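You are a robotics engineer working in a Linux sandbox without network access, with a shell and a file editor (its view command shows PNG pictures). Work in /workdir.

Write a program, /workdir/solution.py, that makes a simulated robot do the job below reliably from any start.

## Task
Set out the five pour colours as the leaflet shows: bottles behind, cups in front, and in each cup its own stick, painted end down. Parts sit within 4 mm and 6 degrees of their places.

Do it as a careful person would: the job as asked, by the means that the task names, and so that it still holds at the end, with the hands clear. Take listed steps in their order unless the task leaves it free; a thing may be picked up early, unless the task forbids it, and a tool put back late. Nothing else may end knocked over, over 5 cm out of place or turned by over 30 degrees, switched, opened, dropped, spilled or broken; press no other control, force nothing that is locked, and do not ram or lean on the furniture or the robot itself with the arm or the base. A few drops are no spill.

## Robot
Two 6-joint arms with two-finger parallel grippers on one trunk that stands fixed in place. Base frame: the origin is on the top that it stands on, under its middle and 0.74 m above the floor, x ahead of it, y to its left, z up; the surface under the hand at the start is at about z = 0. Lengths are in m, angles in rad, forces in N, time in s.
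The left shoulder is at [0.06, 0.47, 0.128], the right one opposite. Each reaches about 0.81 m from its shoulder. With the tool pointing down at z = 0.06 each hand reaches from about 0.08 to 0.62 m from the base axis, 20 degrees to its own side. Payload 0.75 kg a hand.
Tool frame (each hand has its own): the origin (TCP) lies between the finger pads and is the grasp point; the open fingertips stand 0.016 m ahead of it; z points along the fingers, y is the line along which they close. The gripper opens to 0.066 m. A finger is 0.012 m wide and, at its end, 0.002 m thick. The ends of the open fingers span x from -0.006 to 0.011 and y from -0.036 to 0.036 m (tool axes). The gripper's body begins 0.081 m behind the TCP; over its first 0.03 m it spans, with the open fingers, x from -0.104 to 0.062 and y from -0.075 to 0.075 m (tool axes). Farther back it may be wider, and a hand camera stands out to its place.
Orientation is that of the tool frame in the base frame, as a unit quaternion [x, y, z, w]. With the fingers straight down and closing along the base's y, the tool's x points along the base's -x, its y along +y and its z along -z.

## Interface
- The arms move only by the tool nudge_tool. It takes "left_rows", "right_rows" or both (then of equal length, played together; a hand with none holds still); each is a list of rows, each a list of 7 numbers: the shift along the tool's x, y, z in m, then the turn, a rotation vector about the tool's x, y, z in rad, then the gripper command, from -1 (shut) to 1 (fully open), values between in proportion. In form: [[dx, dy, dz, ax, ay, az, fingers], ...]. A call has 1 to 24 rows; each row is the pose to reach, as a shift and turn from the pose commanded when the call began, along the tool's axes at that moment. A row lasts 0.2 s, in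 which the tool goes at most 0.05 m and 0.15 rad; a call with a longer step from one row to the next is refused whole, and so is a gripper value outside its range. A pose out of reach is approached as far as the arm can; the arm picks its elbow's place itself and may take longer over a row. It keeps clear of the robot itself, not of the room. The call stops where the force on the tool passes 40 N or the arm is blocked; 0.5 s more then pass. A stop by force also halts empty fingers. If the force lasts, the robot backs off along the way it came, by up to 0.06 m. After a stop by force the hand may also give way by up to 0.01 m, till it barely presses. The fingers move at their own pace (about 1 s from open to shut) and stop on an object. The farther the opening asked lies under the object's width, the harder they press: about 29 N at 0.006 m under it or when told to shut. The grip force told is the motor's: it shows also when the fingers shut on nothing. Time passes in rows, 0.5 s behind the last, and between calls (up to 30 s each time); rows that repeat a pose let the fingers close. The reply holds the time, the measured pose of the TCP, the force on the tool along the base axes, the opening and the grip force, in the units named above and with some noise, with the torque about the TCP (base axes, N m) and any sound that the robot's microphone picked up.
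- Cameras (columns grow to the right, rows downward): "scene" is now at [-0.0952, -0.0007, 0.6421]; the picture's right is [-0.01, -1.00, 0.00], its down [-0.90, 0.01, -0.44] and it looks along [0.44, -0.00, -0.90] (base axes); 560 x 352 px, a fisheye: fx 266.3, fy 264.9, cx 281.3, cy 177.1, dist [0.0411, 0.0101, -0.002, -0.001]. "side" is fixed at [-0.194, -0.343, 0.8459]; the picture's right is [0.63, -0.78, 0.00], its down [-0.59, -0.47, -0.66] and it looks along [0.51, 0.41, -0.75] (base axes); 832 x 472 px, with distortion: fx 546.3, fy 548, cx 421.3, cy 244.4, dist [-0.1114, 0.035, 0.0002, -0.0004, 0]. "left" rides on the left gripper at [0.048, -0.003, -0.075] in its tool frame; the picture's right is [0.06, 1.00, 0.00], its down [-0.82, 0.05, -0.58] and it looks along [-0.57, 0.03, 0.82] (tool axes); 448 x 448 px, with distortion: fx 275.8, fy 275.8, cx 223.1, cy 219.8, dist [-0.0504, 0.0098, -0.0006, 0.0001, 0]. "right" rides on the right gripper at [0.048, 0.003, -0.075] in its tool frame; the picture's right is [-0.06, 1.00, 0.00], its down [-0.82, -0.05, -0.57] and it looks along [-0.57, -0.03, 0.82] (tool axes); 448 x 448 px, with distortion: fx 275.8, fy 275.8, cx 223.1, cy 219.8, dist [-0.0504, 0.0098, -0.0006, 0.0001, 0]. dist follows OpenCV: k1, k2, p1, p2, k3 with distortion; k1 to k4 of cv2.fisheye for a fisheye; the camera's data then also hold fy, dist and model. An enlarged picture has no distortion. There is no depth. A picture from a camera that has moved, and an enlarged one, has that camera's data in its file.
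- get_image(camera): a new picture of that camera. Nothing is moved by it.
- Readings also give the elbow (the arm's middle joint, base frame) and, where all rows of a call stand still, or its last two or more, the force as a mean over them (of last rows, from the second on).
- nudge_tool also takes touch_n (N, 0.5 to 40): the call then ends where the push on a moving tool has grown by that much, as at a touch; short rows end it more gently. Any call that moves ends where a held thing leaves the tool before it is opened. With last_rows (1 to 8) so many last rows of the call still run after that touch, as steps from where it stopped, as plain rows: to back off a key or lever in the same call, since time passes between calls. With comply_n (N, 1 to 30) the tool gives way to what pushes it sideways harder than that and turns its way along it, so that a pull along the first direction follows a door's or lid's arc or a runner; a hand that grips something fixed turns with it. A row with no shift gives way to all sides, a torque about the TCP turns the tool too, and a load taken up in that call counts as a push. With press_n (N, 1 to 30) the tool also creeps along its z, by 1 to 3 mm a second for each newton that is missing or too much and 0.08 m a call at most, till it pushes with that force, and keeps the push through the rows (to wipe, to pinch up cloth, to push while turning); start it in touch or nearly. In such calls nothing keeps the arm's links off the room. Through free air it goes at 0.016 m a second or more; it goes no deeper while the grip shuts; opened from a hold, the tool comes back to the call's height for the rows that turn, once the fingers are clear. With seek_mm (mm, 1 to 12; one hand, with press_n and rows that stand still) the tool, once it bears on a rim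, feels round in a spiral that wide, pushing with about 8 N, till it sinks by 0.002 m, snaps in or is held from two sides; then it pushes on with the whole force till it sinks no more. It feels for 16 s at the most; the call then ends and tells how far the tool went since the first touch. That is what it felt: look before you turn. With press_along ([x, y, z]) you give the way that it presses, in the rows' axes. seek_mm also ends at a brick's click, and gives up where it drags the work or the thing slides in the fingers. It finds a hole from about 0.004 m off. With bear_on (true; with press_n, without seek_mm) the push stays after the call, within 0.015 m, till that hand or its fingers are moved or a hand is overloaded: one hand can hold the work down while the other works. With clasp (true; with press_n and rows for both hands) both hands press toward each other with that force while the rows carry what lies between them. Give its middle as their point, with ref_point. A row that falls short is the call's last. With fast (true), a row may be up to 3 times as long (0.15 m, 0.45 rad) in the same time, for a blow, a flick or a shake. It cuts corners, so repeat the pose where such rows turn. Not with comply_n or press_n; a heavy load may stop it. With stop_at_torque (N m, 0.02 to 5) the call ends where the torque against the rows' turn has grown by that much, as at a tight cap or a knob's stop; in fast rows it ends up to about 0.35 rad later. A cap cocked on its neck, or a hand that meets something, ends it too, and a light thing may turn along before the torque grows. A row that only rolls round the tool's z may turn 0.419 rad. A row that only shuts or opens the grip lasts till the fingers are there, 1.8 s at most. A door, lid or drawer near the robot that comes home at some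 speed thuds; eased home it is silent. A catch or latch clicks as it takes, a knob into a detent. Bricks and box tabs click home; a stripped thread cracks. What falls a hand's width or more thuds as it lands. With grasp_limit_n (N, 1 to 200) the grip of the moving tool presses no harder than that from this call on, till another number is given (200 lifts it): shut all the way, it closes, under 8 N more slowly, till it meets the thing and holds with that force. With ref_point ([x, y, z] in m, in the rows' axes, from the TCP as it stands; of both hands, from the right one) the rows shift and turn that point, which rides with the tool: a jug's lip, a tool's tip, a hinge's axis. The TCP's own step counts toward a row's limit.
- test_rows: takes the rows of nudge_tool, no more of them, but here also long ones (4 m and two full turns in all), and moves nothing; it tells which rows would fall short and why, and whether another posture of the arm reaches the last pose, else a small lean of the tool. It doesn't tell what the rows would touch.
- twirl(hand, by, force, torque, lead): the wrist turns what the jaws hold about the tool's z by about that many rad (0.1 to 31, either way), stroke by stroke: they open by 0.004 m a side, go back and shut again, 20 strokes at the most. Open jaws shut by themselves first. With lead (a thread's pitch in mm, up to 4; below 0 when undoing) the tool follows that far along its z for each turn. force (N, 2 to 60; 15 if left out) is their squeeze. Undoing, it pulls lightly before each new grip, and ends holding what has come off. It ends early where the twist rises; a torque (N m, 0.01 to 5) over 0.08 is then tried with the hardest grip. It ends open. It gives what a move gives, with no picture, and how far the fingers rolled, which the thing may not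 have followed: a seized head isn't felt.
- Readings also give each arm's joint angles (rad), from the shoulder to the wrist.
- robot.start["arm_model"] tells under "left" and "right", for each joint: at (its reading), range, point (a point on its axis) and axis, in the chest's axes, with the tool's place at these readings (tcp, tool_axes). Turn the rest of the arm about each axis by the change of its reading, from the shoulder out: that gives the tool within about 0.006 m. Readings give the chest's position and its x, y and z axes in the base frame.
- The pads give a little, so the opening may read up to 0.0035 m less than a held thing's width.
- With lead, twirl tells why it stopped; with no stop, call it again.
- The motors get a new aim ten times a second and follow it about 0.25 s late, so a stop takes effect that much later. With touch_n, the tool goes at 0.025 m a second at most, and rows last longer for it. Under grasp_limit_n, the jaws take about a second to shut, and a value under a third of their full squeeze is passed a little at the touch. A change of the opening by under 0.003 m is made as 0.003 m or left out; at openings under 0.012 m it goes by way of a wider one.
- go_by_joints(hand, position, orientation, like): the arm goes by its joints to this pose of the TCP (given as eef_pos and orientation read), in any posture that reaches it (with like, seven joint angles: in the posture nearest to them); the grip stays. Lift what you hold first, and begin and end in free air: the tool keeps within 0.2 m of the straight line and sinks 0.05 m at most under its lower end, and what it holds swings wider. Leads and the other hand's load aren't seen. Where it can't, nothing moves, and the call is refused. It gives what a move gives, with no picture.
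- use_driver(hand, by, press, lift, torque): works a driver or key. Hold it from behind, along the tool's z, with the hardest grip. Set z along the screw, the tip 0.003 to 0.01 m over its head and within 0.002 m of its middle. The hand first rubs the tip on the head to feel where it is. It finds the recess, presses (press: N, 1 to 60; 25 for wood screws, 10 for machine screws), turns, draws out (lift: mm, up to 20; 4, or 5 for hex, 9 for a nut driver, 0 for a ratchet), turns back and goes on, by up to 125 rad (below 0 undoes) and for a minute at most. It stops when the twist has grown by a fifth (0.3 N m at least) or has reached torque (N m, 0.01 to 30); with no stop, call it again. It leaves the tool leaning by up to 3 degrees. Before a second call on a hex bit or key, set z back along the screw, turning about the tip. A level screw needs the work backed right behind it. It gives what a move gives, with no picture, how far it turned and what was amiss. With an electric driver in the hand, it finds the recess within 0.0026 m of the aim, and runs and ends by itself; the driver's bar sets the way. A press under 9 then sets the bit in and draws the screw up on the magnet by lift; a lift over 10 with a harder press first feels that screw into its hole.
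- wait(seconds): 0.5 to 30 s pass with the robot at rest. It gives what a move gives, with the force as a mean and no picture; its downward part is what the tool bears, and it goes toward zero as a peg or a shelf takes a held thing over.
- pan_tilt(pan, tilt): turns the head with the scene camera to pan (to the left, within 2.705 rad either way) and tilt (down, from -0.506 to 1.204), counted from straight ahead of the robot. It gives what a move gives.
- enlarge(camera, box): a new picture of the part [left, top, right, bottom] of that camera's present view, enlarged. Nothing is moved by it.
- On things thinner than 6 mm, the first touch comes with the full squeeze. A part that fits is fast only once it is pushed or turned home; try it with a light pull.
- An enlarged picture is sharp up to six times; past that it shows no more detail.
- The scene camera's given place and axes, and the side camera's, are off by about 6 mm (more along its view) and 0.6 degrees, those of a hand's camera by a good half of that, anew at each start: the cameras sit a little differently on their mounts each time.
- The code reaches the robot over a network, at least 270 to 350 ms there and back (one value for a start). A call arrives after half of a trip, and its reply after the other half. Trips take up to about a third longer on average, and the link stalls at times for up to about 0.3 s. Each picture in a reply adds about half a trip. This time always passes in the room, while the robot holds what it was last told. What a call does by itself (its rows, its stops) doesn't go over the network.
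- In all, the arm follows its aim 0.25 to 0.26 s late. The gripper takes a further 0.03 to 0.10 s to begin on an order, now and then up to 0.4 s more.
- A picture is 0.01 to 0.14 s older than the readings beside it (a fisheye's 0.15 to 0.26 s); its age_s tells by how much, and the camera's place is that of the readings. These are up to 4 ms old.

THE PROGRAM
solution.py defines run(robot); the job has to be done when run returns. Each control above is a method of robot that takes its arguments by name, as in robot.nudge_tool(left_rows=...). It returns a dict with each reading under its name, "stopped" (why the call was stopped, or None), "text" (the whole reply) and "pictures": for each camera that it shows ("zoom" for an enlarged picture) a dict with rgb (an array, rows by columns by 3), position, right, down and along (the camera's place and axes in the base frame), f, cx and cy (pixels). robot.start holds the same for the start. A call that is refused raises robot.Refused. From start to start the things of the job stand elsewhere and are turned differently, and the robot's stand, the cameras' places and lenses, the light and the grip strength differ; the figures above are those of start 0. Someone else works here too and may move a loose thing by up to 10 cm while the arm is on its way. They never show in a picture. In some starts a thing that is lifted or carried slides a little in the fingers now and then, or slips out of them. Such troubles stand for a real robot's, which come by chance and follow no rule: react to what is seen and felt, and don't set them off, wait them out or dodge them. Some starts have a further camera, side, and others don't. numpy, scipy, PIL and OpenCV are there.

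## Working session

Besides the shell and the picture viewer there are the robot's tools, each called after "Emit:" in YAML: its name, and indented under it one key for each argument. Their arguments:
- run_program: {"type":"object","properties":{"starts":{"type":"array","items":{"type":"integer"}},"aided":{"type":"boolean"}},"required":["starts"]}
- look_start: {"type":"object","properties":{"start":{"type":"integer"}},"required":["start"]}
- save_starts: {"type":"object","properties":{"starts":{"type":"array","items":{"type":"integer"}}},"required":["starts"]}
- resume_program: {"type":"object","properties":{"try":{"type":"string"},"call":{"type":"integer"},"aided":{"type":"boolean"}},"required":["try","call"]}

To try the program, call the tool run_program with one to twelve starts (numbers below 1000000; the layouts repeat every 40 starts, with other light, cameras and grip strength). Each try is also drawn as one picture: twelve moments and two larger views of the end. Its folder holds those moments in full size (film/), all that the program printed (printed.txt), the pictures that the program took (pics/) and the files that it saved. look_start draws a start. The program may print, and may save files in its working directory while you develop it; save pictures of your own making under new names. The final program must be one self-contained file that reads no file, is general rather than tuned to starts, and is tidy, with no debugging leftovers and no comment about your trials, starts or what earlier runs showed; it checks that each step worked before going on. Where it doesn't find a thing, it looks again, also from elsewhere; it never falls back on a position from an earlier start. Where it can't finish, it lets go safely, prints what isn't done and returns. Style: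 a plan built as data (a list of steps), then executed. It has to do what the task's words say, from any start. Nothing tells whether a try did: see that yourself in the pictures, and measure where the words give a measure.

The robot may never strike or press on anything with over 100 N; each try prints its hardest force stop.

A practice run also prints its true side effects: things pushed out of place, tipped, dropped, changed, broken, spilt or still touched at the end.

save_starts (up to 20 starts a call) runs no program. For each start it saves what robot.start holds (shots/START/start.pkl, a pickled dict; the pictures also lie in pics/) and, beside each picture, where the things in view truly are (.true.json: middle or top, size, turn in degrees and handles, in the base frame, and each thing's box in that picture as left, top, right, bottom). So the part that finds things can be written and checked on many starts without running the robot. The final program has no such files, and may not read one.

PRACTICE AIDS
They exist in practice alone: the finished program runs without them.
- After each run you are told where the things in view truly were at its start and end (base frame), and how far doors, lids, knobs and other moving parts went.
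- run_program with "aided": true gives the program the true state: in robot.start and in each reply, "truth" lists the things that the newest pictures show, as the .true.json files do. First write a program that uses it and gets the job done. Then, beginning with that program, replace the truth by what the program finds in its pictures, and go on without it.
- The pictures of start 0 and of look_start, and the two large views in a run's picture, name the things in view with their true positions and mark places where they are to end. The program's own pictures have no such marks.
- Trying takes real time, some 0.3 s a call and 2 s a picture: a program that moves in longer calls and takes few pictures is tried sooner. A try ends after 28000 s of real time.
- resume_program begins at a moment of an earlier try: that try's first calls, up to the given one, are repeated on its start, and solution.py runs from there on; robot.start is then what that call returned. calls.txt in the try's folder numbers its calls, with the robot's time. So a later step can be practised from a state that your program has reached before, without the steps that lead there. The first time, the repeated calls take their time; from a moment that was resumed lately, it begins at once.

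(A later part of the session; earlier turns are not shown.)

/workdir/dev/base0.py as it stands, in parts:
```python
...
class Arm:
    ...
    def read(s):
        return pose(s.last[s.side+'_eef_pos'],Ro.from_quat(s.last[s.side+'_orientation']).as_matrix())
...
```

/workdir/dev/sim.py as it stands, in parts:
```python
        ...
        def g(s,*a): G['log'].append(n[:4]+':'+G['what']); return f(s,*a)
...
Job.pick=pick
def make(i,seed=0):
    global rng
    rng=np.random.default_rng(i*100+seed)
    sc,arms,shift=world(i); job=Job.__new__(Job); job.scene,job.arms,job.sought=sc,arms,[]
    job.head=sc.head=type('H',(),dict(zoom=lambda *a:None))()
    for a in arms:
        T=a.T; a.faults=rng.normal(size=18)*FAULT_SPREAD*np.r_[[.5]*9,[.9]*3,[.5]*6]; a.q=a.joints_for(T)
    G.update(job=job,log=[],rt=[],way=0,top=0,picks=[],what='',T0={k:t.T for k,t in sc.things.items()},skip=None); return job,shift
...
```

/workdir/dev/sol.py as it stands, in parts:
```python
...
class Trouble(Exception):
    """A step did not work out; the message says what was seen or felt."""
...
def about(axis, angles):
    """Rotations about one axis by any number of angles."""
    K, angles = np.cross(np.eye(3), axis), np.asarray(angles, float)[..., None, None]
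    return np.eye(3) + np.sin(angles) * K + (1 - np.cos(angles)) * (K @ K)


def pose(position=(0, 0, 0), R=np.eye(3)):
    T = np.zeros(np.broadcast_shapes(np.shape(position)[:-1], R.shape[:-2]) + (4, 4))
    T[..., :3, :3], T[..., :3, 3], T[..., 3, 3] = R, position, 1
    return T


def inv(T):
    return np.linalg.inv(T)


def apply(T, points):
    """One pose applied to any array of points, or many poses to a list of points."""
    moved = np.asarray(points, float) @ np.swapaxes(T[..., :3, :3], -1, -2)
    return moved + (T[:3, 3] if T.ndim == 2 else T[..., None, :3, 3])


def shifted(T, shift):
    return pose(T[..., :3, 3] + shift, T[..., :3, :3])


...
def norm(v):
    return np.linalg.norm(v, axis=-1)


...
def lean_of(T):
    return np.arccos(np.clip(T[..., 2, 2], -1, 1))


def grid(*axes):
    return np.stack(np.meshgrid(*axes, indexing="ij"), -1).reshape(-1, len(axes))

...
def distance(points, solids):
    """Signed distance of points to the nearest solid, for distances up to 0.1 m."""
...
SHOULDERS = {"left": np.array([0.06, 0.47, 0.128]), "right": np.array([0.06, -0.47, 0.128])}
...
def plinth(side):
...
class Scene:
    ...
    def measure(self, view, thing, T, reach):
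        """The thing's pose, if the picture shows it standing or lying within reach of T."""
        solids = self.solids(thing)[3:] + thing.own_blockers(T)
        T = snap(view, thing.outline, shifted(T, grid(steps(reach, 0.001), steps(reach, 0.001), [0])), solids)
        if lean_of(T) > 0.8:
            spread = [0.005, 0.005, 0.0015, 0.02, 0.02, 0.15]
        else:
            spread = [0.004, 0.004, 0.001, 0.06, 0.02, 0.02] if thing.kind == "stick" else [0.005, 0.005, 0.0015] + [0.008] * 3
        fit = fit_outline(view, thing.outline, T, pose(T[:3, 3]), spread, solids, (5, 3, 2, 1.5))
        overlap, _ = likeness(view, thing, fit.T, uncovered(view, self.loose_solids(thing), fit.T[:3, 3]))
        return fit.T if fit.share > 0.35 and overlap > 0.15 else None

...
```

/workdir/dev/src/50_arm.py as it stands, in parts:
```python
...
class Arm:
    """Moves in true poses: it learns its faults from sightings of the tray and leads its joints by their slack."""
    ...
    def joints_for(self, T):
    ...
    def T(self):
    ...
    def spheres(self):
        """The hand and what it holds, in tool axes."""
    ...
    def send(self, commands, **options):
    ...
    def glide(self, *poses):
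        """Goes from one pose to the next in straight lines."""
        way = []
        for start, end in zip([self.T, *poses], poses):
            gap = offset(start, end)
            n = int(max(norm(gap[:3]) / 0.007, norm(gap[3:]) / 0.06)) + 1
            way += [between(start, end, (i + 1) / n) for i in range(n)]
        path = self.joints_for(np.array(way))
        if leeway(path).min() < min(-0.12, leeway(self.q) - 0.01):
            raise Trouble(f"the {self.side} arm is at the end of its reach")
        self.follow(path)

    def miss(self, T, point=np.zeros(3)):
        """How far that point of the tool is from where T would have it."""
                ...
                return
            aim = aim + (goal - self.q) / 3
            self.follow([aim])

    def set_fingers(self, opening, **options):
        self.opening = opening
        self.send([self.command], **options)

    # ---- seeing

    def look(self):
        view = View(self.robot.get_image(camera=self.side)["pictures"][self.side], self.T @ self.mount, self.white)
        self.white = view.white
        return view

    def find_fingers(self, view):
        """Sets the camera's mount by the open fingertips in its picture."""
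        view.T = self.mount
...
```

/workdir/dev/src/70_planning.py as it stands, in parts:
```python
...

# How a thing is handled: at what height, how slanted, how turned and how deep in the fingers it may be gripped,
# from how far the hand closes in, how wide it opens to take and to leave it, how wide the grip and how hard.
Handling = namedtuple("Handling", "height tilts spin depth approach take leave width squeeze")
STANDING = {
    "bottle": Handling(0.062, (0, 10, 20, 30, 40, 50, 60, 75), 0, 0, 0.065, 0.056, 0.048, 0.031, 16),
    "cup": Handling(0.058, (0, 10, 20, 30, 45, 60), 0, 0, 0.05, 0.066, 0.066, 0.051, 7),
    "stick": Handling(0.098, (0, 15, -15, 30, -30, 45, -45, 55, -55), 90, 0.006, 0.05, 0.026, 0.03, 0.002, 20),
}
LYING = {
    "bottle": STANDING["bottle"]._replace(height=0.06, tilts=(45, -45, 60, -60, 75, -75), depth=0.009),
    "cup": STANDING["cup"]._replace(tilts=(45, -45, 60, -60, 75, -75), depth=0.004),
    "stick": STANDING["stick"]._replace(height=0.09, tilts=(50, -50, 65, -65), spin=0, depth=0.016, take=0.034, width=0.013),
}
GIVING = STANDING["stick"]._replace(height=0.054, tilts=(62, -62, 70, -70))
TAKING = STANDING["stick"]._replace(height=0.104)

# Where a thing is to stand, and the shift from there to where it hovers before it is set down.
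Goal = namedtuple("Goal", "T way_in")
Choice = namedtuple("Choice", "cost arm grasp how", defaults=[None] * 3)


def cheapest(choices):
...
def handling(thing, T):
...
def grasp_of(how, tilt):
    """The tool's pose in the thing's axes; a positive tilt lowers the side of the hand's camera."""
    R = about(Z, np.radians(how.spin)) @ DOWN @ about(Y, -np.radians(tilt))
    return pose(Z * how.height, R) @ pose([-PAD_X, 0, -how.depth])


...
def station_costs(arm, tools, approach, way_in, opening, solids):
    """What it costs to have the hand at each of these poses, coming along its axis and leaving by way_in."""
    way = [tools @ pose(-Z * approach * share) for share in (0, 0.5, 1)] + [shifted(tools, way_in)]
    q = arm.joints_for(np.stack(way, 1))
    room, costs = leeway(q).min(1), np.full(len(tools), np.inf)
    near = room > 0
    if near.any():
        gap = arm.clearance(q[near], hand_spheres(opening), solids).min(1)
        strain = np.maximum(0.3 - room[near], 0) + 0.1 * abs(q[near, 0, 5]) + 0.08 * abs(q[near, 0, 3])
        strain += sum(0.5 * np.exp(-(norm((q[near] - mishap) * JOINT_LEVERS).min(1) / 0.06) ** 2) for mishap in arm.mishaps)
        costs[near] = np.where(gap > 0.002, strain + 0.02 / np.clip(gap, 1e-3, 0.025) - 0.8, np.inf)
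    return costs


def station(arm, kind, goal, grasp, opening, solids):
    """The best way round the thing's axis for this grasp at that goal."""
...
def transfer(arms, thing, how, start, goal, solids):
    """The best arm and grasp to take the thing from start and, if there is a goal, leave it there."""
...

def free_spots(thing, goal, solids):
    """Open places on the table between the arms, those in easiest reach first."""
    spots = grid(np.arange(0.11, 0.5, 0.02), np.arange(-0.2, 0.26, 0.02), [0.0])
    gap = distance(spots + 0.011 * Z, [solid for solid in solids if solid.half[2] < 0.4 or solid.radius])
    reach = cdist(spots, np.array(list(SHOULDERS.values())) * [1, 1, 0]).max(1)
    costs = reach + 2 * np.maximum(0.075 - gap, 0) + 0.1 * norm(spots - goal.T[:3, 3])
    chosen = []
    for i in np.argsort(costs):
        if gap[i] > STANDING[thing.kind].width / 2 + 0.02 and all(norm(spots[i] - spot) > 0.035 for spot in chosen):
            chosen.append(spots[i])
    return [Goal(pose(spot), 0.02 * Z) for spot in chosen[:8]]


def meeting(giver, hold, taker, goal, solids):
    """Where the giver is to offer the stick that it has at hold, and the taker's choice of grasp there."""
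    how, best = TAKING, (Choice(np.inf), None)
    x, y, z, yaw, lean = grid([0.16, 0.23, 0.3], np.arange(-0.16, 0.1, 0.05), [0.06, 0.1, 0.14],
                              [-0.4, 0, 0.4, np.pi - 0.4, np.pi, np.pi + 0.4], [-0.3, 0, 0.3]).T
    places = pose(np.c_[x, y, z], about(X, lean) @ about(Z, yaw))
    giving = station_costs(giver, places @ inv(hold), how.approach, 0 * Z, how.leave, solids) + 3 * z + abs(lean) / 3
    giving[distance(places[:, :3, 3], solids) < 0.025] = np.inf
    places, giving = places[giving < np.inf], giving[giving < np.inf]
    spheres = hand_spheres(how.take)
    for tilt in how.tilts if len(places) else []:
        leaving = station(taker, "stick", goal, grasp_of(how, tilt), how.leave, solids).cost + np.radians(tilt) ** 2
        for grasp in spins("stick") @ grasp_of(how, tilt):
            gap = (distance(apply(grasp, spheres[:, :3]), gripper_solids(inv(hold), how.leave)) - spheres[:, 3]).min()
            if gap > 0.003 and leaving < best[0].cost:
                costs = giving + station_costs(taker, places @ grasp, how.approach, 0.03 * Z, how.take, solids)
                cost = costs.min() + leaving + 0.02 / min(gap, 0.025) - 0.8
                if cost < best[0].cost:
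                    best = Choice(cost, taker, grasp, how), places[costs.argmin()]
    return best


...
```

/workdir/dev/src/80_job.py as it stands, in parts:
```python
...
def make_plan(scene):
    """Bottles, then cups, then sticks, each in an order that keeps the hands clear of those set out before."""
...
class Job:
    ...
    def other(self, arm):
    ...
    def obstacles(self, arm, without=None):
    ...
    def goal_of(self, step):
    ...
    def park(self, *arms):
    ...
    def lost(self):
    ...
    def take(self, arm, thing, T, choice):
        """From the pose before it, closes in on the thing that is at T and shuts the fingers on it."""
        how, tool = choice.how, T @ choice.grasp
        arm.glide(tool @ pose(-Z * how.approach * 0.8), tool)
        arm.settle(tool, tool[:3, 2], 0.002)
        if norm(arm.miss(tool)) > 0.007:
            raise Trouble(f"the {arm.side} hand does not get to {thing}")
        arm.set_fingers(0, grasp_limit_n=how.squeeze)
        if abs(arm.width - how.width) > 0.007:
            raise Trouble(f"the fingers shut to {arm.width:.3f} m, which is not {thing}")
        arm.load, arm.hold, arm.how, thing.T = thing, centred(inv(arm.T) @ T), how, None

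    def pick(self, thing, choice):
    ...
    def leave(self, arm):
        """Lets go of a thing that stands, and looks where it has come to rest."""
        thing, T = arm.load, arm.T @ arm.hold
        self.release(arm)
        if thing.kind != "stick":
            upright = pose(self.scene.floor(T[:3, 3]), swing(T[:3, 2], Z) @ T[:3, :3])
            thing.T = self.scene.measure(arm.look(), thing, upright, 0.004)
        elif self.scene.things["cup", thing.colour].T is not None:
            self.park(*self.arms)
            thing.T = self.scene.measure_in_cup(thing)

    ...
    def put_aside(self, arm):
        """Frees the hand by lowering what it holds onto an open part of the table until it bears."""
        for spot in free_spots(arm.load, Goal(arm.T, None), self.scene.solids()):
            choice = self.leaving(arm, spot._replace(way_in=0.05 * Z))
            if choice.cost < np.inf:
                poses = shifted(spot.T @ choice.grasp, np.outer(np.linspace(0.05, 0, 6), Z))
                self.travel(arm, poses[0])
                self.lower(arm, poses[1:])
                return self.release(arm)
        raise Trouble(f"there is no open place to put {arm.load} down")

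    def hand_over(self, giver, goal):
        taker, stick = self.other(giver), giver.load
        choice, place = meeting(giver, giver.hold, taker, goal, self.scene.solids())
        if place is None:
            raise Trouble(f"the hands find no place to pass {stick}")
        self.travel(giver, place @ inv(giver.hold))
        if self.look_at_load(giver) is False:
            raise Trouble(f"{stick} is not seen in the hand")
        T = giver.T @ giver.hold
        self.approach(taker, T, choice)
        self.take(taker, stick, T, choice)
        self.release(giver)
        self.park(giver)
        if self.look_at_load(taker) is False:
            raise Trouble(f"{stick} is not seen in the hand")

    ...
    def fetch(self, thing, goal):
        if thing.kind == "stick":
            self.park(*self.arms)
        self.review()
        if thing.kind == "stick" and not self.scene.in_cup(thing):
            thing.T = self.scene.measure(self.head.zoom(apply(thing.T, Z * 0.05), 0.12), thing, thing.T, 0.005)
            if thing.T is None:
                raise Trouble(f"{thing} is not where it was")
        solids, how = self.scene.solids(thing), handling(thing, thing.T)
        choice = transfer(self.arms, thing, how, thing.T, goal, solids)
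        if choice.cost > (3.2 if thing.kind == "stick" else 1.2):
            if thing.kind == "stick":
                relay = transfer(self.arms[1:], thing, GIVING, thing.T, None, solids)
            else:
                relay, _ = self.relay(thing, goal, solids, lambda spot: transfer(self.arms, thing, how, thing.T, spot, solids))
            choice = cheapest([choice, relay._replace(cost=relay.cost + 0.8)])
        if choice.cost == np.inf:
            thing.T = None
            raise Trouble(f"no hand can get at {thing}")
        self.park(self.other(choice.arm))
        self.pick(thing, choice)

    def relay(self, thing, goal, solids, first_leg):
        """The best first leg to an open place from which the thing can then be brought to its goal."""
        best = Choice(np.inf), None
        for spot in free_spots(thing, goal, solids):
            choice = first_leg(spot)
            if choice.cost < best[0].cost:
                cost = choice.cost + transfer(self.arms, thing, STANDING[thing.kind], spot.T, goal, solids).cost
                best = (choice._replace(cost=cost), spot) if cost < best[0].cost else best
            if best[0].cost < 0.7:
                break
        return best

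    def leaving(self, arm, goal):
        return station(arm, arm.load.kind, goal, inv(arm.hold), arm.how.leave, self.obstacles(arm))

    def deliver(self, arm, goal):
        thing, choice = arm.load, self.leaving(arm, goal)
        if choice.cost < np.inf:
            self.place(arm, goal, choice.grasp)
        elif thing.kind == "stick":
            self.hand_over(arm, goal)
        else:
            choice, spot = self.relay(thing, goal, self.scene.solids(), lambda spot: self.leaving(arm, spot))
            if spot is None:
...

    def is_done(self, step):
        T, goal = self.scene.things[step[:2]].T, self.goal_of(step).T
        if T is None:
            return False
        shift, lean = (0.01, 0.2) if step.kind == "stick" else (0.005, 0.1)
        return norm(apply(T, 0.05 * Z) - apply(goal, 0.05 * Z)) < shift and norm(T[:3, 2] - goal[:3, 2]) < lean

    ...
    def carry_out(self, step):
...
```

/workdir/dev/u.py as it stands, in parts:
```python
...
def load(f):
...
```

```bash
cd /workdir/dev; cp -r src src_020; python3 - <<'E'
p='/workdir/dev/src/70_planning.py'; s=open(p).read()
def rep(a,b):
    global s
    assert s.count(a)==1,a
    s=s.replace(a,b)
rep(s[s.index('# How a thing is handled'):s.index('GIVING =')],'''# How a thing is handled: at what height, how slanted, how turned and how deep in the fingers it may be gripped,
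# from how far the hand closes in, how wide it opens to take and to leave it, how wide the grip and how hard;
# and, for a thing too flat to be aimed at, from what height the fingertips feel their way down to it.
Handling = namedtuple("Handling", "height tilts spin depth approach take leave width squeeze hover", defaults=[0])
STANDING = {
    "bottle": Handling(0.062, (0, 10, 20, 30, 40, 50, 60, 75), 0, 0, 0.065, 0.056, 0.048, 0.031, 16),
    "cup": Handling(0.058, (0, 10, 20, 30, 45, 60), 0, 0, 0.05, 0.066, 0.066, 0.051, 7),
    "stick": Handling(0.098, (0, 15, -15, 30, -30, 45, -45, 55, -55), 90, 0.006, 0.05, 0.026, 0.03, 0.002, 20),
}
STEEP = (45, -45, 55, -55, 65, -65, 78, -78, 90, -90)
LYING = {
    "bottle": STANDING["bottle"]._replace(tilts=STEEP, depth=0.009, take=0.052),
    "cup": STANDING["cup"]._replace(tilts=STEEP, depth=0.004),
    "stick": Handling(0.088, STEEP, 0, 0.015, 0.05, 0.03, 0.03, 0.013, 20, 0.009),
}
''')
rep("pose(Z * how.height, R) @","pose(Z * how.height - X * np.sign(tilt) * how.hover, R) @")
rep("near = room > 0\n","near = room > -0.06\n")
rep("        strain = np.maximum(0.3 - room[near], 0) + 0.1 * abs(q[near, 0, 5]) + 0.08 * abs(q[near, 0, 3])\n",
"        strain = np.interp(room[near], [-0.06, 0.03, 0.3], [4, 0.27, 0]) + abs(q[near, 0]) @ [0, 0, 0, 0.08, 0, 0.1]\n")
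rep("np.where(gap > 0.002, strain","np.where(gap > 0, strain")
rep(s[s.index('def free_spots'):s.index('def meeting')],'''def free_spots(thing, near, solids, lying):
    """Open places on the table between the arms, easiest first; a thing that is to lie points its top at a shoulder."""
    spots = grid(np.arange(0.11, 0.5, 0.02), np.arange(-0.24, 0.42, 0.02), [0.0])
    gap = distance(spots + 0.011 * Z, [solid for solid in solids if solid.half[2] < 0.4 or solid.radius])
    reach = cdist(spots, np.array(list(SHOULDERS.values())) * [1, 1, 0]).max(1)
    costs = reach + 2 * np.maximum(0.075 - gap, 0) + 0.1 * norm(spots - near)
    room, chosen = 0.068 if lying else STANDING[thing.kind].width / 2 + 0.02, []
    for i in np.argsort(costs):
        if gap[i] > room and all(norm(spots[i] - spot) > 0.035 for spot in chosen):
            chosen.append(spots[i])
    if not lying:
        return [Goal(pose(spot), 0.02 * Z) for spot in chosen[:8]]
    flat = shifted(thing.lying(), Z * LYING[thing.kind].hover / 2 - X * 0.05)
    return [Goal(pose(spot, about(Z, np.arctan2(*(shoulder - spot)[1::-1]))) @ flat, 0.02 * Z)
            for spot in chosen[:8] for shoulder in SHOULDERS.values()]


def relay(arms, thing, goal, solids, first_leg):
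    """The best first leg to an open place from which the thing can be brought on: standing, or else lying the right way."""
    best = Choice(np.inf), None
    for lying in [True] if thing.kind == "stick" else [False, True]:
        for spot in free_spots(thing, goal.T[:3, 3], solids, lying) if best[0].cost > 8 else []:
            choice = first_leg(spot)
            onward = Goal(pose(spot.T[:3, 3] * [1, 1, 0]), spot.way_in) if lying and thing.kind != "stick" else goal
            if choice.cost < best[0].cost:
                cost = choice.cost + transfer(arms, thing, handling(thing, spot.T), spot.T, onward, solids).cost + 0.8
                best = (choice._replace(cost=cost), spot) if cost < best[0].cost else best
            if best[0].cost < 1.5:
                break
    return best


''')
open(p,'w').write(s)

p='/workdir/dev/src/80_job.py'; s=open(p).read()
rep(s[s.index('        solids, how = self.scene.solids(thing), handling'):s.index('    def is_done')],'''        solids, how = self.scene.solids(thing), handling(thing, thing.T)

        def leg(spot):
            return transfer(self.arms, thing, how, thing.T, spot, solids)

        choice = leg(goal)
        if choice.cost > (3.2 if thing.kind == "stick" else 1.2):
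            if how is STANDING["stick"]:
                giving = transfer(self.arms[1:], thing, GIVING, thing.T, None, solids)
                choice = cheapest([choice, giving._replace(cost=giving.cost + 0.8)])
            else:
                choice = cheapest([choice, relay(self.arms, thing, goal, solids, leg)[0]])
        if choice.cost == np.inf:
            thing.T = None
            raise Trouble(f"no hand can get at {thing}")
        self.park(self.other(choice.arm))
        self.pick(thing, choice)

    def leaving(self, arm, goal):
        return station(arm, arm.load.kind, goal, inv(arm.hold), arm.how.leave, self.obstacles(arm))

    def deliver(self, arm, goal):
        """Sets the load down at the goal or, where that is too hard, passes it on."""
        thing, choice, solids = arm.load, self.leaving(arm, goal), self.scene.solids()
        if thing.kind == "stick" and choice.cost > 4:
            taking, place = meeting(arm, arm.hold, self.other(arm), goal, solids)
            if taking.cost < choice.cost:
                return self.hand_over(arm, place, taking)
        if choice.cost > 4:
            aside, spot = relay(self.arms, thing, goal, solids, lambda spot: self.leaving(arm, spot))
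            if aside.cost < choice.cost:
                choice, goal = aside, spot
        if choice.cost == np.inf:
            raise Trouble(f"there is no open place to put {thing} down")
        self.place(arm, goal, choice.grasp)

''')
rep('''    def hand_over(self, giver, goal):
        taker, stick = self.other(giver), giver.load
        choice, place = meeting(giver, giver.hold, taker, goal, self.scene.solids())
        if place is None:
            raise Trouble(f"the hands find no place to pass {stick}")
''','''    def hand_over(self, giver, place, choice):
        taker, stick = choice.arm, giver.load
''')
rep('''        for spot in free_spots(arm.load, Goal(arm.T, None), self.scene.solids()):
''','''        ways = [True, False] if arm.load.kind == "stick" else [False, True]
        for spot in (spot for lying in ways for spot in free_spots(arm.load, arm.T[:3, 3], self.scene.solids(), lying)):
''')
rep('''        if thing.kind != "stick":
            upright =''','''        if lean_of(T) > 0.8:
            thing.T = shifted(T, Z * (thing.lying()[2, 3] - T[2, 3]))
        elif thing.kind != "stick":
            upright =''')
open(p,'w').write(s)
p='/workdir/dev/src/50_arm.py'; s=open(p).read()
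rep("min(-0.12, leeway","min(-0.1, leeway")
open(p,'w').write(s)
E
python3 build.py; python3 - <<'E'
p='/workdir/dev/sim.py'; s=open(p).read()
s=s.replace("def make(i,seed=0):","""_place=Job.place
def place(s,a,g,grasp): G['picks'].append('>%s%.1f'%('_' if lean_of(g.T)>.8 else '^' if g.T[2,3]<.008 else '',s.leaving(a,g).cost)); _place(s,a,g,grasp)
Job.place=place
def make(i,seed=0):""")
open(p,'w').write(s)
E
(V=1 python3 sim.py 0 6 > s1.txt &  V=1 python3 sim.py 20 26 > s2.txt; wait); cat s1.txt s2.txt
```

```text
0 0.00 undone [] t 28 route 20 max 3.1 way 41.9 top 0.17 lb30 >0.6 rb20 >0.4 rb0 >^0.1 lb0 >0.4 rb0 >0.4 rb0 >^0.1 lb0 >0.4 lc0 >0.3 lc10 >0.3 lc10 >0.4 lc10 >0.4 lc10 >0.4 ls15 >1.8 rs62 >1.1 ls-45 >0.9 rs62 >1.2 ls-30 >1.6 ['hand:vios', 'hand:gols']
1 0.00 undone [] t 34 route 24 max 6.6 way 41.5 top 0.17 lb30 >0.7 rb20 >0.5 rb0 >^0.1 lb0 >0.3 rb0 >0.4 rb0 >^0.1 lb0 >0.5 lc0 >0.3 lc10 >0.4 lc10 >0.4 lc10 >0.4 lc10 >0.4 ls-15 >1.4 rs62 >1.0 ls-45 >0.8 rs62 >1.2 ls-30 >1.5 ['hand:vios', 'hand:gols']
2 -0.10 undone [] t 36 route 26 max 6.2 way 42.2 top 0.19 rb10 >0.5 rb0 >0.4 rb0 >^0.1 lb0 >0.4 rb0 >0.4 rb0 >^0.1 lb0 >0.4 lc20 >0.3 lc10 >0.4 lc10 >0.4 lc10 >0.4 lc10 >0.4 ls-45 >1.7 rs62 >0.9 rs62 >0.3 rs0 >2.1 rs-30 >2.8 ['hand:vios', 'hand:cops']
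3 0.00 undone [] t 30 route 22 max 4.1 way 41.2 top 0.17 rb0 >^0.1 lb0 >0.4 rb20 >0.4 rb0 >^0.1 lb0 >0.4 rb0 >0.4 lb20 >0.5 lc0 >0.3 lc20 >0.3 lc20 >0.3 lc10 >0.4 lc10 >0.4 ls15 >1.7 rs62 >1.2 ls-45 >0.8 ls-30 >1.6 ls-30 >1.4 ['hand:vios']
4 0.00 undone [] t 36 route 29 max 7.7 way 40.7 top 0.17 rb0 >^0.0 lb0 >0.4 lb0 >0.4 rb10 >^0.2 lb0 >0.3 rb0 >0.4 lb20 >0.4 lc0 >0.3 lc10 >0.4 lc10 >0.4 lc10 >0.4 lc10 >0.4 ls15 >1.5 rs62 >1.1 ls-45 >1.0 ls-30 >1.6 ls-30 >1.6 ['hand:vios']
5 0.00 undone [] t 33 route 26 max 6.0 way 39.8 top 0.17 lb20 >0.4 lb20 >0.6 rb0 >^0.1 lb0 >0.4 rb0 >0.4 lb30 >0.7 lc0 >0.3 lc10 >0.4 lc10 >0.4 lc10 >0.4 lc10 >0.4 ls15 >1.7 rs62 >1.0 ls-45 >1.1 ls-30 >1.8 ls-15 >1.6 ['hand:vios']
Counter({'stops3': 125, 'stops2': 76, 'stops4': 75, 'stops5': 13, 'stops7': 1})
20 -0.10 undone [] t 34 route 23 max 5.0 way 43.9 top 0.19 rb10 >0.4 rb0 >0.4 rb0 >^0.1 lb0 >0.4 rb0 >0.3 rb0 >^0.1 lb0 >0.4 lc20 >0.3 lc10 >0.4 lc10 >0.4 lc10 >0.4 lc10 >0.4 ls-45 >1.7 rs62 >1.0 rs62 >0.4 rs15 >1.6 rs62 >1.3 ['hand:vios', 'hand:cops', 'hand:bers']
21 0.00 undone [] t 29 route 21 max 4.8 way 40.7 top 0.17 lb30 >0.6 lb10 >0.4 rb0 >^0.1 lb0 >0.4 rb0 >0.4 lb40 >0.6 lc0 >0.3 lc0 >0.8 lc10 >0.4 lc10 >0.4 lc10 >0.5 ls15 >1.7 rs62 >1.3 ls-45 >0.8 ls-30 >1.8 ls-15 >1.5 ['hand:vios']
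22 -0.05 undone [] t 41 route 30 max 6.6 way 41.8 top 0.19 rb30 >0.4 rb10 >0.4 rb0 >^0.1 lb0 >0.4 rb0 >0.4 rb0 >^0.1 lb0 >0.4 lc10 >0.3 lc10 >0.4 lc20 >0.3 lc10 >0.4 lc20 >0.3 ls-30 >1.7 rs62 >1.1 rs62 >0.5 rs30 >1.8 ls-45 >1.8 ['hand:vios', 'hand:cops']
23 -0.10 undone [] t 43 route 31 max 5.8 way 43.9 top 0.21 rb10 >0.5 rb0 >0.4 rb0 >^0.1 lb0 >0.4 rb0 >0.4 rb0 >^0.1 lb0 >0.4 lc20 >0.3 lc10 >0.4 lc10 >0.4 lc20 >0.3 lc20 >0.2 ls-45 >1.7 rs62 >1.1 rs62 >0.3 rs15 >1.9 rs62 >1.1 ['hand:vios', 'hand:cops', 'hand:bers']
24 -0.10 undone [] t 40 route 26 max 4.6 way 41.5 top 0.19 rb10 >0.4 rb0 >0.4 rb20 >^0.1 lb0 >0.3 rb0 >0.4 lb30 >0.5 lc20 >0.3 lc10 >0.4 lc10 >0.4 lc10 >0.4 lc10 >0.3 ls-45 >1.7 rs62 >1.0 rs62 >0.3 rs15 >1.8 rs62 >1.1 ['GAP -3 teab', 'hand:vios', 'hand:cops', 'hand:bers']
25 0.00 undone [] t 29 route 22 max 4.4 way 39.1 top 0.18 rb30 >0.6 rb20 >0.4 rb0 >^0.1 lb0 >0.4 rb0 >0.4 rb0 >^0.1 lb0 >0.3 lc0 >0.3 lc10 >0.4 lc10 >0.4 lc10 >0.4 lc10 >0.4 ls15 >1.6 rs62 >1.2 ls-45 >1.1 ls-30 >1.5 ls-30 >1.9 ['hand:vios']
Counter({'stops3': 125, 'stops2': 78, 'stops4': 72, 'stops5': 15, 'stops6': 4})
```

```bash
cd /workdir/dev; python3 - <<'E'
def rep(a,b):
    global s
    assert s.count(a)==1,a
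    s=s.replace(a,b)
p='/workdir/dev/src/80_job.py'; s=open(p).read()
rep('choice.cost > (3.2 if thing.kind == "stick" else 1.2)','choice.cost > FAIR_COST[thing.kind]')
rep('thing.kind == "stick" and choice.cost > 4:','thing.kind == "stick" and choice.cost > FAIR_COST["stick"]:')
rep('        if choice.cost > 4:','        if choice.cost > FAIR_COST[thing.kind]:')
rep('''        if norm(arm.miss(tool)) > 0.007:
            raise Trouble(f"the {arm.side} hand does not get to {thing}")
        arm.set_fingers(0, grasp_limit_n=how.squeeze)
''','''        if norm(arm.miss(tool)) > 0.007:
            raise Trouble(f"the {arm.side} hand does not get to {thing}")
        if how.hover:
            arm.pinch(T[:3, 0] * np.sign(T[:3, 0] @ tool[:3, 2]), how.squeeze)
        else:
            arm.set_fingers(0, grasp_limit_n=how.squeeze)
''')
open(p,'w').write(s)
p='/workdir/dev/src/70_planning.py'; s=open(p).read()
rep('''defaults=[None] * 3)
''','''defaults=[None] * 3)
FAIR_COST = {"bottle": 1.2, "cup": 1.2, "stick": 3.2}
''')
open(p,'w').write(s)
p='/workdir/dev/src/50_arm.py'; s=open(p).read()
rep('''    # ---- seeing
''','''    def pinch(self, down, squeeze):
        """Feels along that direction till the fingertips bear lightly, and shuts them there."""
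        feel = dict(press_n=4, press_along=(down @ self.command[:3, :3]).tolist())
        self.send([self.command] * 6, **feel)
        self.set_fingers(0, grasp_limit_n=squeeze)
        self.anchored = False

    # ---- seeing
''')
open(p,'w').write(s)
E
python3 build.py; cat > sim2.py <<'E'
# lying things: sim2.py kind first last
from sim import *
import sim
def pinch(s,d,q): s.q=s.joints_for(shifted(s.T,d*.005)); s.set_fingers(0)
Arm.pinch=pinch
kind=sys.argv[1]; n=ok=0
for i in range(int(sys.argv[2]),int(sys.argv[3])):
    job,shift=make(i%40,i); r=np.random.default_rng(i); t0=time.time(); sc=job.scene
    plan=[s for s in make_plan(sc) if sc.things[s[:2]].T is not None and (s.kind!='stick' or sc.things['cup',s.colour].T is not None)]
    c=[s for s in plan if s.kind==kind]; st=c[r.integers(len(c))]
    for s in plan[:plan.index(st)]: sc.things[s[:2]].T=job.goal_of(s).T
    t=sc.things[st[:2]]; g=job.goal_of(st).T; sp=t.spheres()
    for _ in range(999):
        u=r.random()**2; p=(t.T[:3,3]*(1-u)+g[:3,3]*u+r.normal(size=3)*.05)*[1,1,0]; yaw=r.random()*6.283
        T=pose(p,about(Z,yaw))@shifted(t.lying(),-.05*X)
        if (distance(apply(T,sp[:,:3]),sc.solids(t)[1:]+plinth('left')+plinth('right'))-sp[:,3]).min()>0.002: break
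    gap=(distance(apply(T,sp[:,:3]),sc.solids(t)[1:])-sp[:,3]).min()
    t.T=T; G['T0'][st[:2]]=T; job.sought=job.lost(); sol.SETBACKS=2; G['what']=''; job.carry_out(st); n+=1; ok+=job.is_done(st)
    print(i,st.column,'at %.2f %.2f yaw %.0f gap %.0f'%(*p[:2],np.degrees(yaw),gap*1e3),'OK' if job.is_done(st) else 'FAIL','t %.0f'%(time.time()-t0),' '.join(G['picks']),[x[:40] for x in G['log']][:3],flush=True)
print(ok,n)
E
(python3 sim2.py bottle 0 24 > s1.txt &  python3 sim2.py stick 0 24 > s2.txt; wait); cat s1.txt s2.txt
```

```text
0 0 at 0.32 -0.19 yaw 329 gap 89 OK t 5 rb45 >^0.3 lb0 >0.4 []
1 1 at 0.41 0.11 yaw 271 gap 17 OK t 21 lb-90 >_2.1 lb-55 >0.2 []Traceback (most recent call last):
  File "/workdir/dev/sol.py", line 1728, in persist
    if action():
       ~~~~~~^^
  File "/workdir/dev/sol.py", line 1740, in <lambda>
    self.persist(f"{step.colour} {step.kind}", lambda: self.advance(step))
                                                       ~~~~~~~~~~~~^^^^^^
  File "/workdir/dev/sol.py", line 1686, in advance
    self.fetch(thing, goal)
    ~~~~~~~~~~^^^^^^^^^^^^^
  File "/workdir/dev/sol.py", line 1644, in fetch
    raise Trouble(f"no hand can get at {thing}")
sol.Trouble: no hand can get at the berry stick

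During handling of the above exception, another exception occurred:

Traceback (most recent call last):
  File "/workdir/dev/sim2.py", line 18, in <module>
    t.T=T; G['T0'][st[:2]]=T; job.sought=job.lost(); sol.SETBACKS=2; G['what']=''; job.carry_out(st); n+=1; ok+=job.is_done(st)
                                                                                   ~~~~~~~~~~~~~^^^^
  File "/workdir/dev/sol.py", line 1740, in carry_out
    self.persist(f"{step.colour} {step.kind}", lambda: self.advance(step))
    ~~~~~~~~~~~~^^^^^^^^^^^^^^^^^^^^^^^^^^^^^^^^^^^^^^^^^^^^^^^^^^^^^^^^^^
  File "/workdir/dev/sol.py", line 1730, in persist
    except (Trouble, self.robot.Refused) as trouble:
                     ^^^^^^^^^^
AttributeError: 'Job' object has no attribute 'robot'
Traceback (most recent call last):
  File "/workdir/dev/sol.py", line 1728, in persist
    if action():
       ~~~~~~^^
  File "/workdir/dev/sol.py", line 1740, in <lambda>
    self.persist(f"{step.colour} {step.kind}", lambda: self.advance(step))
                                                       ~~~~~~~~~~~~^^^^^^
  File "/workdir/dev/sol.py", line 1686, in advance
    self.fetch(thing, goal)
    ~~~~~~~~~~^^^^^^^^^^^^^
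  File "/workdir/dev/sol.py", line 1644, in fetch
    raise Trouble(f"no hand can get at {thing}")
sol.Trouble: no hand can get at the copper bottle

During handling of the above exception, another exception occurred:

Traceback (most recent call last):
  File "/workdir/dev/sim2.py", line 18, in <module>
    t.T=T; G['T0'][st[:2]]=T; job.sought=job.lost(); sol.SETBACKS=2; G['what']=''; job.carry_out(st); n+=1; ok+=job.is_done(st)
                                                                                   ~~~~~~~~~~~~~^^^^
  File "/workdir/dev/sol.py", line 1740, in carry_out
    self.persist(f"{step.colour} {step.kind}", lambda: self.advance(step))
    ~~~~~~~~~~~~^^^^^^^^^^^^^^^^^^^^^^^^^^^^^^^^^^^^^^^^^^^^^^^^^^^^^^^^^^
  File "/workdir/dev/sol.py", line 1730, in persist
    except (Trouble, self.robot.Refused) as trouble:
                     ^^^^^^^^^^
AttributeError: 'Job' object has no attribute 'robot'
```

```bash
cd /workdir/dev; sed -i 's/job.scene,job.arms,job.sought=sc,arms,\[\]/job.scene,job.arms,job.sought=sc,arms,[]; job.robot=type("R",(),dict(Refused=KeyError))/' sim.py; (python3 sim2.py bottle 0 24 > s1.txt 2>&1 &  python3 sim2.py stick 0 24 > s2.txt 2>&1; wait); cat s1.txt s2.txt
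```

```text
0 0 at 0.32 -0.19 yaw 329 gap 89 OK t 6 rb45 >^0.3 lb0 >0.4 []
1 1 at 0.41 0.11 yaw 271 gap 17 OK t 22 lb-90 >_2.1 lb-55 >0.2 []
2 0 at 0.19 -0.41 yaw 262 gap 95 FAIL t 3  ['T:no hand can get at the copper bottle @', 'T:no hand can get at the copper bottle @']
3 0 at 0.27 -0.15 yaw 156 gap 67 OK t 6 lb-55 >0.2 []
4 4 at 0.42 -0.17 yaw 136 gap 13 FAIL t 7  ['T:no hand can get at the gold bottle @', 'T:no hand can get at the gold bottle @']
5 4 at 0.23 -0.13 yaw 235 gap 26 OK t 13 rb90 >1.5 []
6 1 at 0.40 -0.19 yaw 119 gap 7 OK t 8 rb-55 >^0.2 lb0 >0.4 []
7 0 at 0.26 -0.24 yaw 109 gap 50 OK t 6 lb-45 >0.2 []
8 4 at 0.40 -0.17 yaw 87 gap 14 FAIL t 6  ['T:no hand can get at the gold bottle @', 'T:no hand can get at the gold bottle @']
9 1 at 0.52 -0.16 yaw 282 gap 10 FAIL t 3  ['T:no hand can get at the teal bottle @', 'T:no hand can get at the teal bottle @']
10 4 at 0.23 -0.11 yaw 49 gap 23 OK t 4 lb-55 >0.3 []
11 2 at 0.33 -0.19 yaw 168 gap 17 OK t 10 rb-65 >1.1 []
12 4 at 0.24 -0.25 yaw 1 gap 8 FAIL t 7  ['T:no hand can get at the gold bottle @', 'T:no hand can get at the gold bottle @']
13 0 at 0.12 -0.07 yaw 353 gap 35 OK t 6 lb65 >0.4 []
14 2 at 0.40 -0.28 yaw 167 gap 15 OK t 4 rb65 >0.6 []
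15 0 at 0.17 -0.09 yaw 27 gap 33 OK t 6 lb-55 >0.2 []
16 1 at 0.42 0.14 yaw 67 gap 23 OK t 4 lb-45 >0.2 []
17 4 at 0.35 -0.37 yaw 139 gap 39 OK t 14 rb90 >1.3 []
18 0 at 0.26 -0.16 yaw 140 gap 76 OK t 5 lb-45 >0.2 []
19 1 at 0.52 -0.21 yaw 223 gap 9 OK t 16 rb90 >_1.8 lb-65 >1.0 []
20 0 at 0.29 -0.20 yaw 26 gap 14 OK t 14 rb78 >^0.6 lb10 >0.4 []
21 3 at 0.12 0.04 yaw 353 gap 30 OK t 6 lb-45 >0.2 []
22 4 at 0.28 -0.31 yaw 356 gap 20 OK t 4 rb45 >0.3 []
23 2 at 0.35 -0.22 yaw 307 gap 14 OK t 6 rb78 >^1.0 lb10 >0.5 []
19 24
0 3 at 0.40 -0.05 yaw 81 gap 20 FAIL t 2  ['T:no hand can get at the berry stick @', 'T:no hand can get at the berry stick @']
1 0 at 0.50 -0.00 yaw 261 gap 11 FAIL t 1  ['T:no hand can get at the copper stick @', 'T:no hand can get at the copper stick @']
2 3 at 0.42 -0.22 yaw 262 gap 3 OK t 5 rs45 >0.8 []
3 3 at 0.41 0.00 yaw 273 gap 17 FAIL t 2  ['T:no hand can get at the berry stick @', 'T:no hand can get at the berry stick @']
4 4 at 0.34 -0.11 yaw 325 gap 21 OK t 2 rs55 >0.9 []
5 4 at 0.37 -0.07 yaw 200 gap 10 OK t 2 rs-65 >1.2 ['GAP -6 ']
6 0 at 0.44 0.06 yaw 3 gap 27 FAIL t 0  ['T:no hand can get at the copper stick @', 'T:no hand can get at the copper stick @']
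7 3 at 0.52 -0.12 yaw 109 gap 3 FAIL t 1  ['T:no hand can get at the berry stick @', 'T:no hand can get at the berry stick @']
8 4 at 0.20 -0.14 yaw 141 gap 2 OK t 3 rs-65 >1.1 []
9 0 at 0.51 -0.17 yaw 101 gap 10 FAIL t 1  ['T:no hand can get at the copper stick @', 'T:no hand can get at the copper stick @']
10 4 at 0.37 -0.13 yaw 54 gap 16 FAIL t 1  ['T:no hand can get at the gold stick @', 'T:no hand can get at the gold stick @']
11 1 at 0.40 -0.03 yaw 53 gap 6 OK t 3 ls-45 >0.8 []
12 4 at 0.24 -0.20 yaw 4 gap 32 OK t 2 rs-78 >1.3 []
13 3 at 0.48 0.02 yaw 151 gap 4 OK t 8 ls-78 >_2.5 rs65 >0.9 []
14 1 at 0.35 -0.18 yaw 197 gap 19 OK t 4 rs65 >1.0 []
15 3 at 0.39 -0.04 yaw 281 gap 16 OK t 5 rs90 >0.9 ['GAP -11 ', 'hand:', 'GAP -4 ']
16 0 at 0.41 0.08 yaw 80 gap 14 OK t 3 ls-55 >0.9 []
17 4 at 0.38 -0.18 yaw 91 gap 8 FAIL t 2  ['T:no hand can get at the gold stick @', 'T:no hand can get at the gold stick @']
18 3 at 0.40 0.11 yaw 113 gap 6 FAIL t 2  ['T:no hand can get at the berry stick @', 'T:no hand can get at the berry stick @']
19 0 at 0.37 -0.19 yaw 196 gap 12 OK t 6 rs-78 >0.2 ['hand:', 'GAP -4 ']
20 3 at 0.40 -0.10 yaw 93 gap 22 FAIL t 2  ['T:no hand can get at the berry stick @', 'T:no hand can get at the berry stick @']
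21 2 at 0.37 -0.09 yaw 71 gap 7 FAIL t 2  ['T:no hand can get at the violet stick @', 'T:no hand can get at the violet stick @']
22 4 at 0.37 -0.12 yaw 237 gap 3 OK t 2 rs-65 >1.2 []
23 1 at 0.48 -0.01 yaw 149 gap 14 OK t 8 ls-78 >_2.9 rs65 >1.0 []
13 24
```

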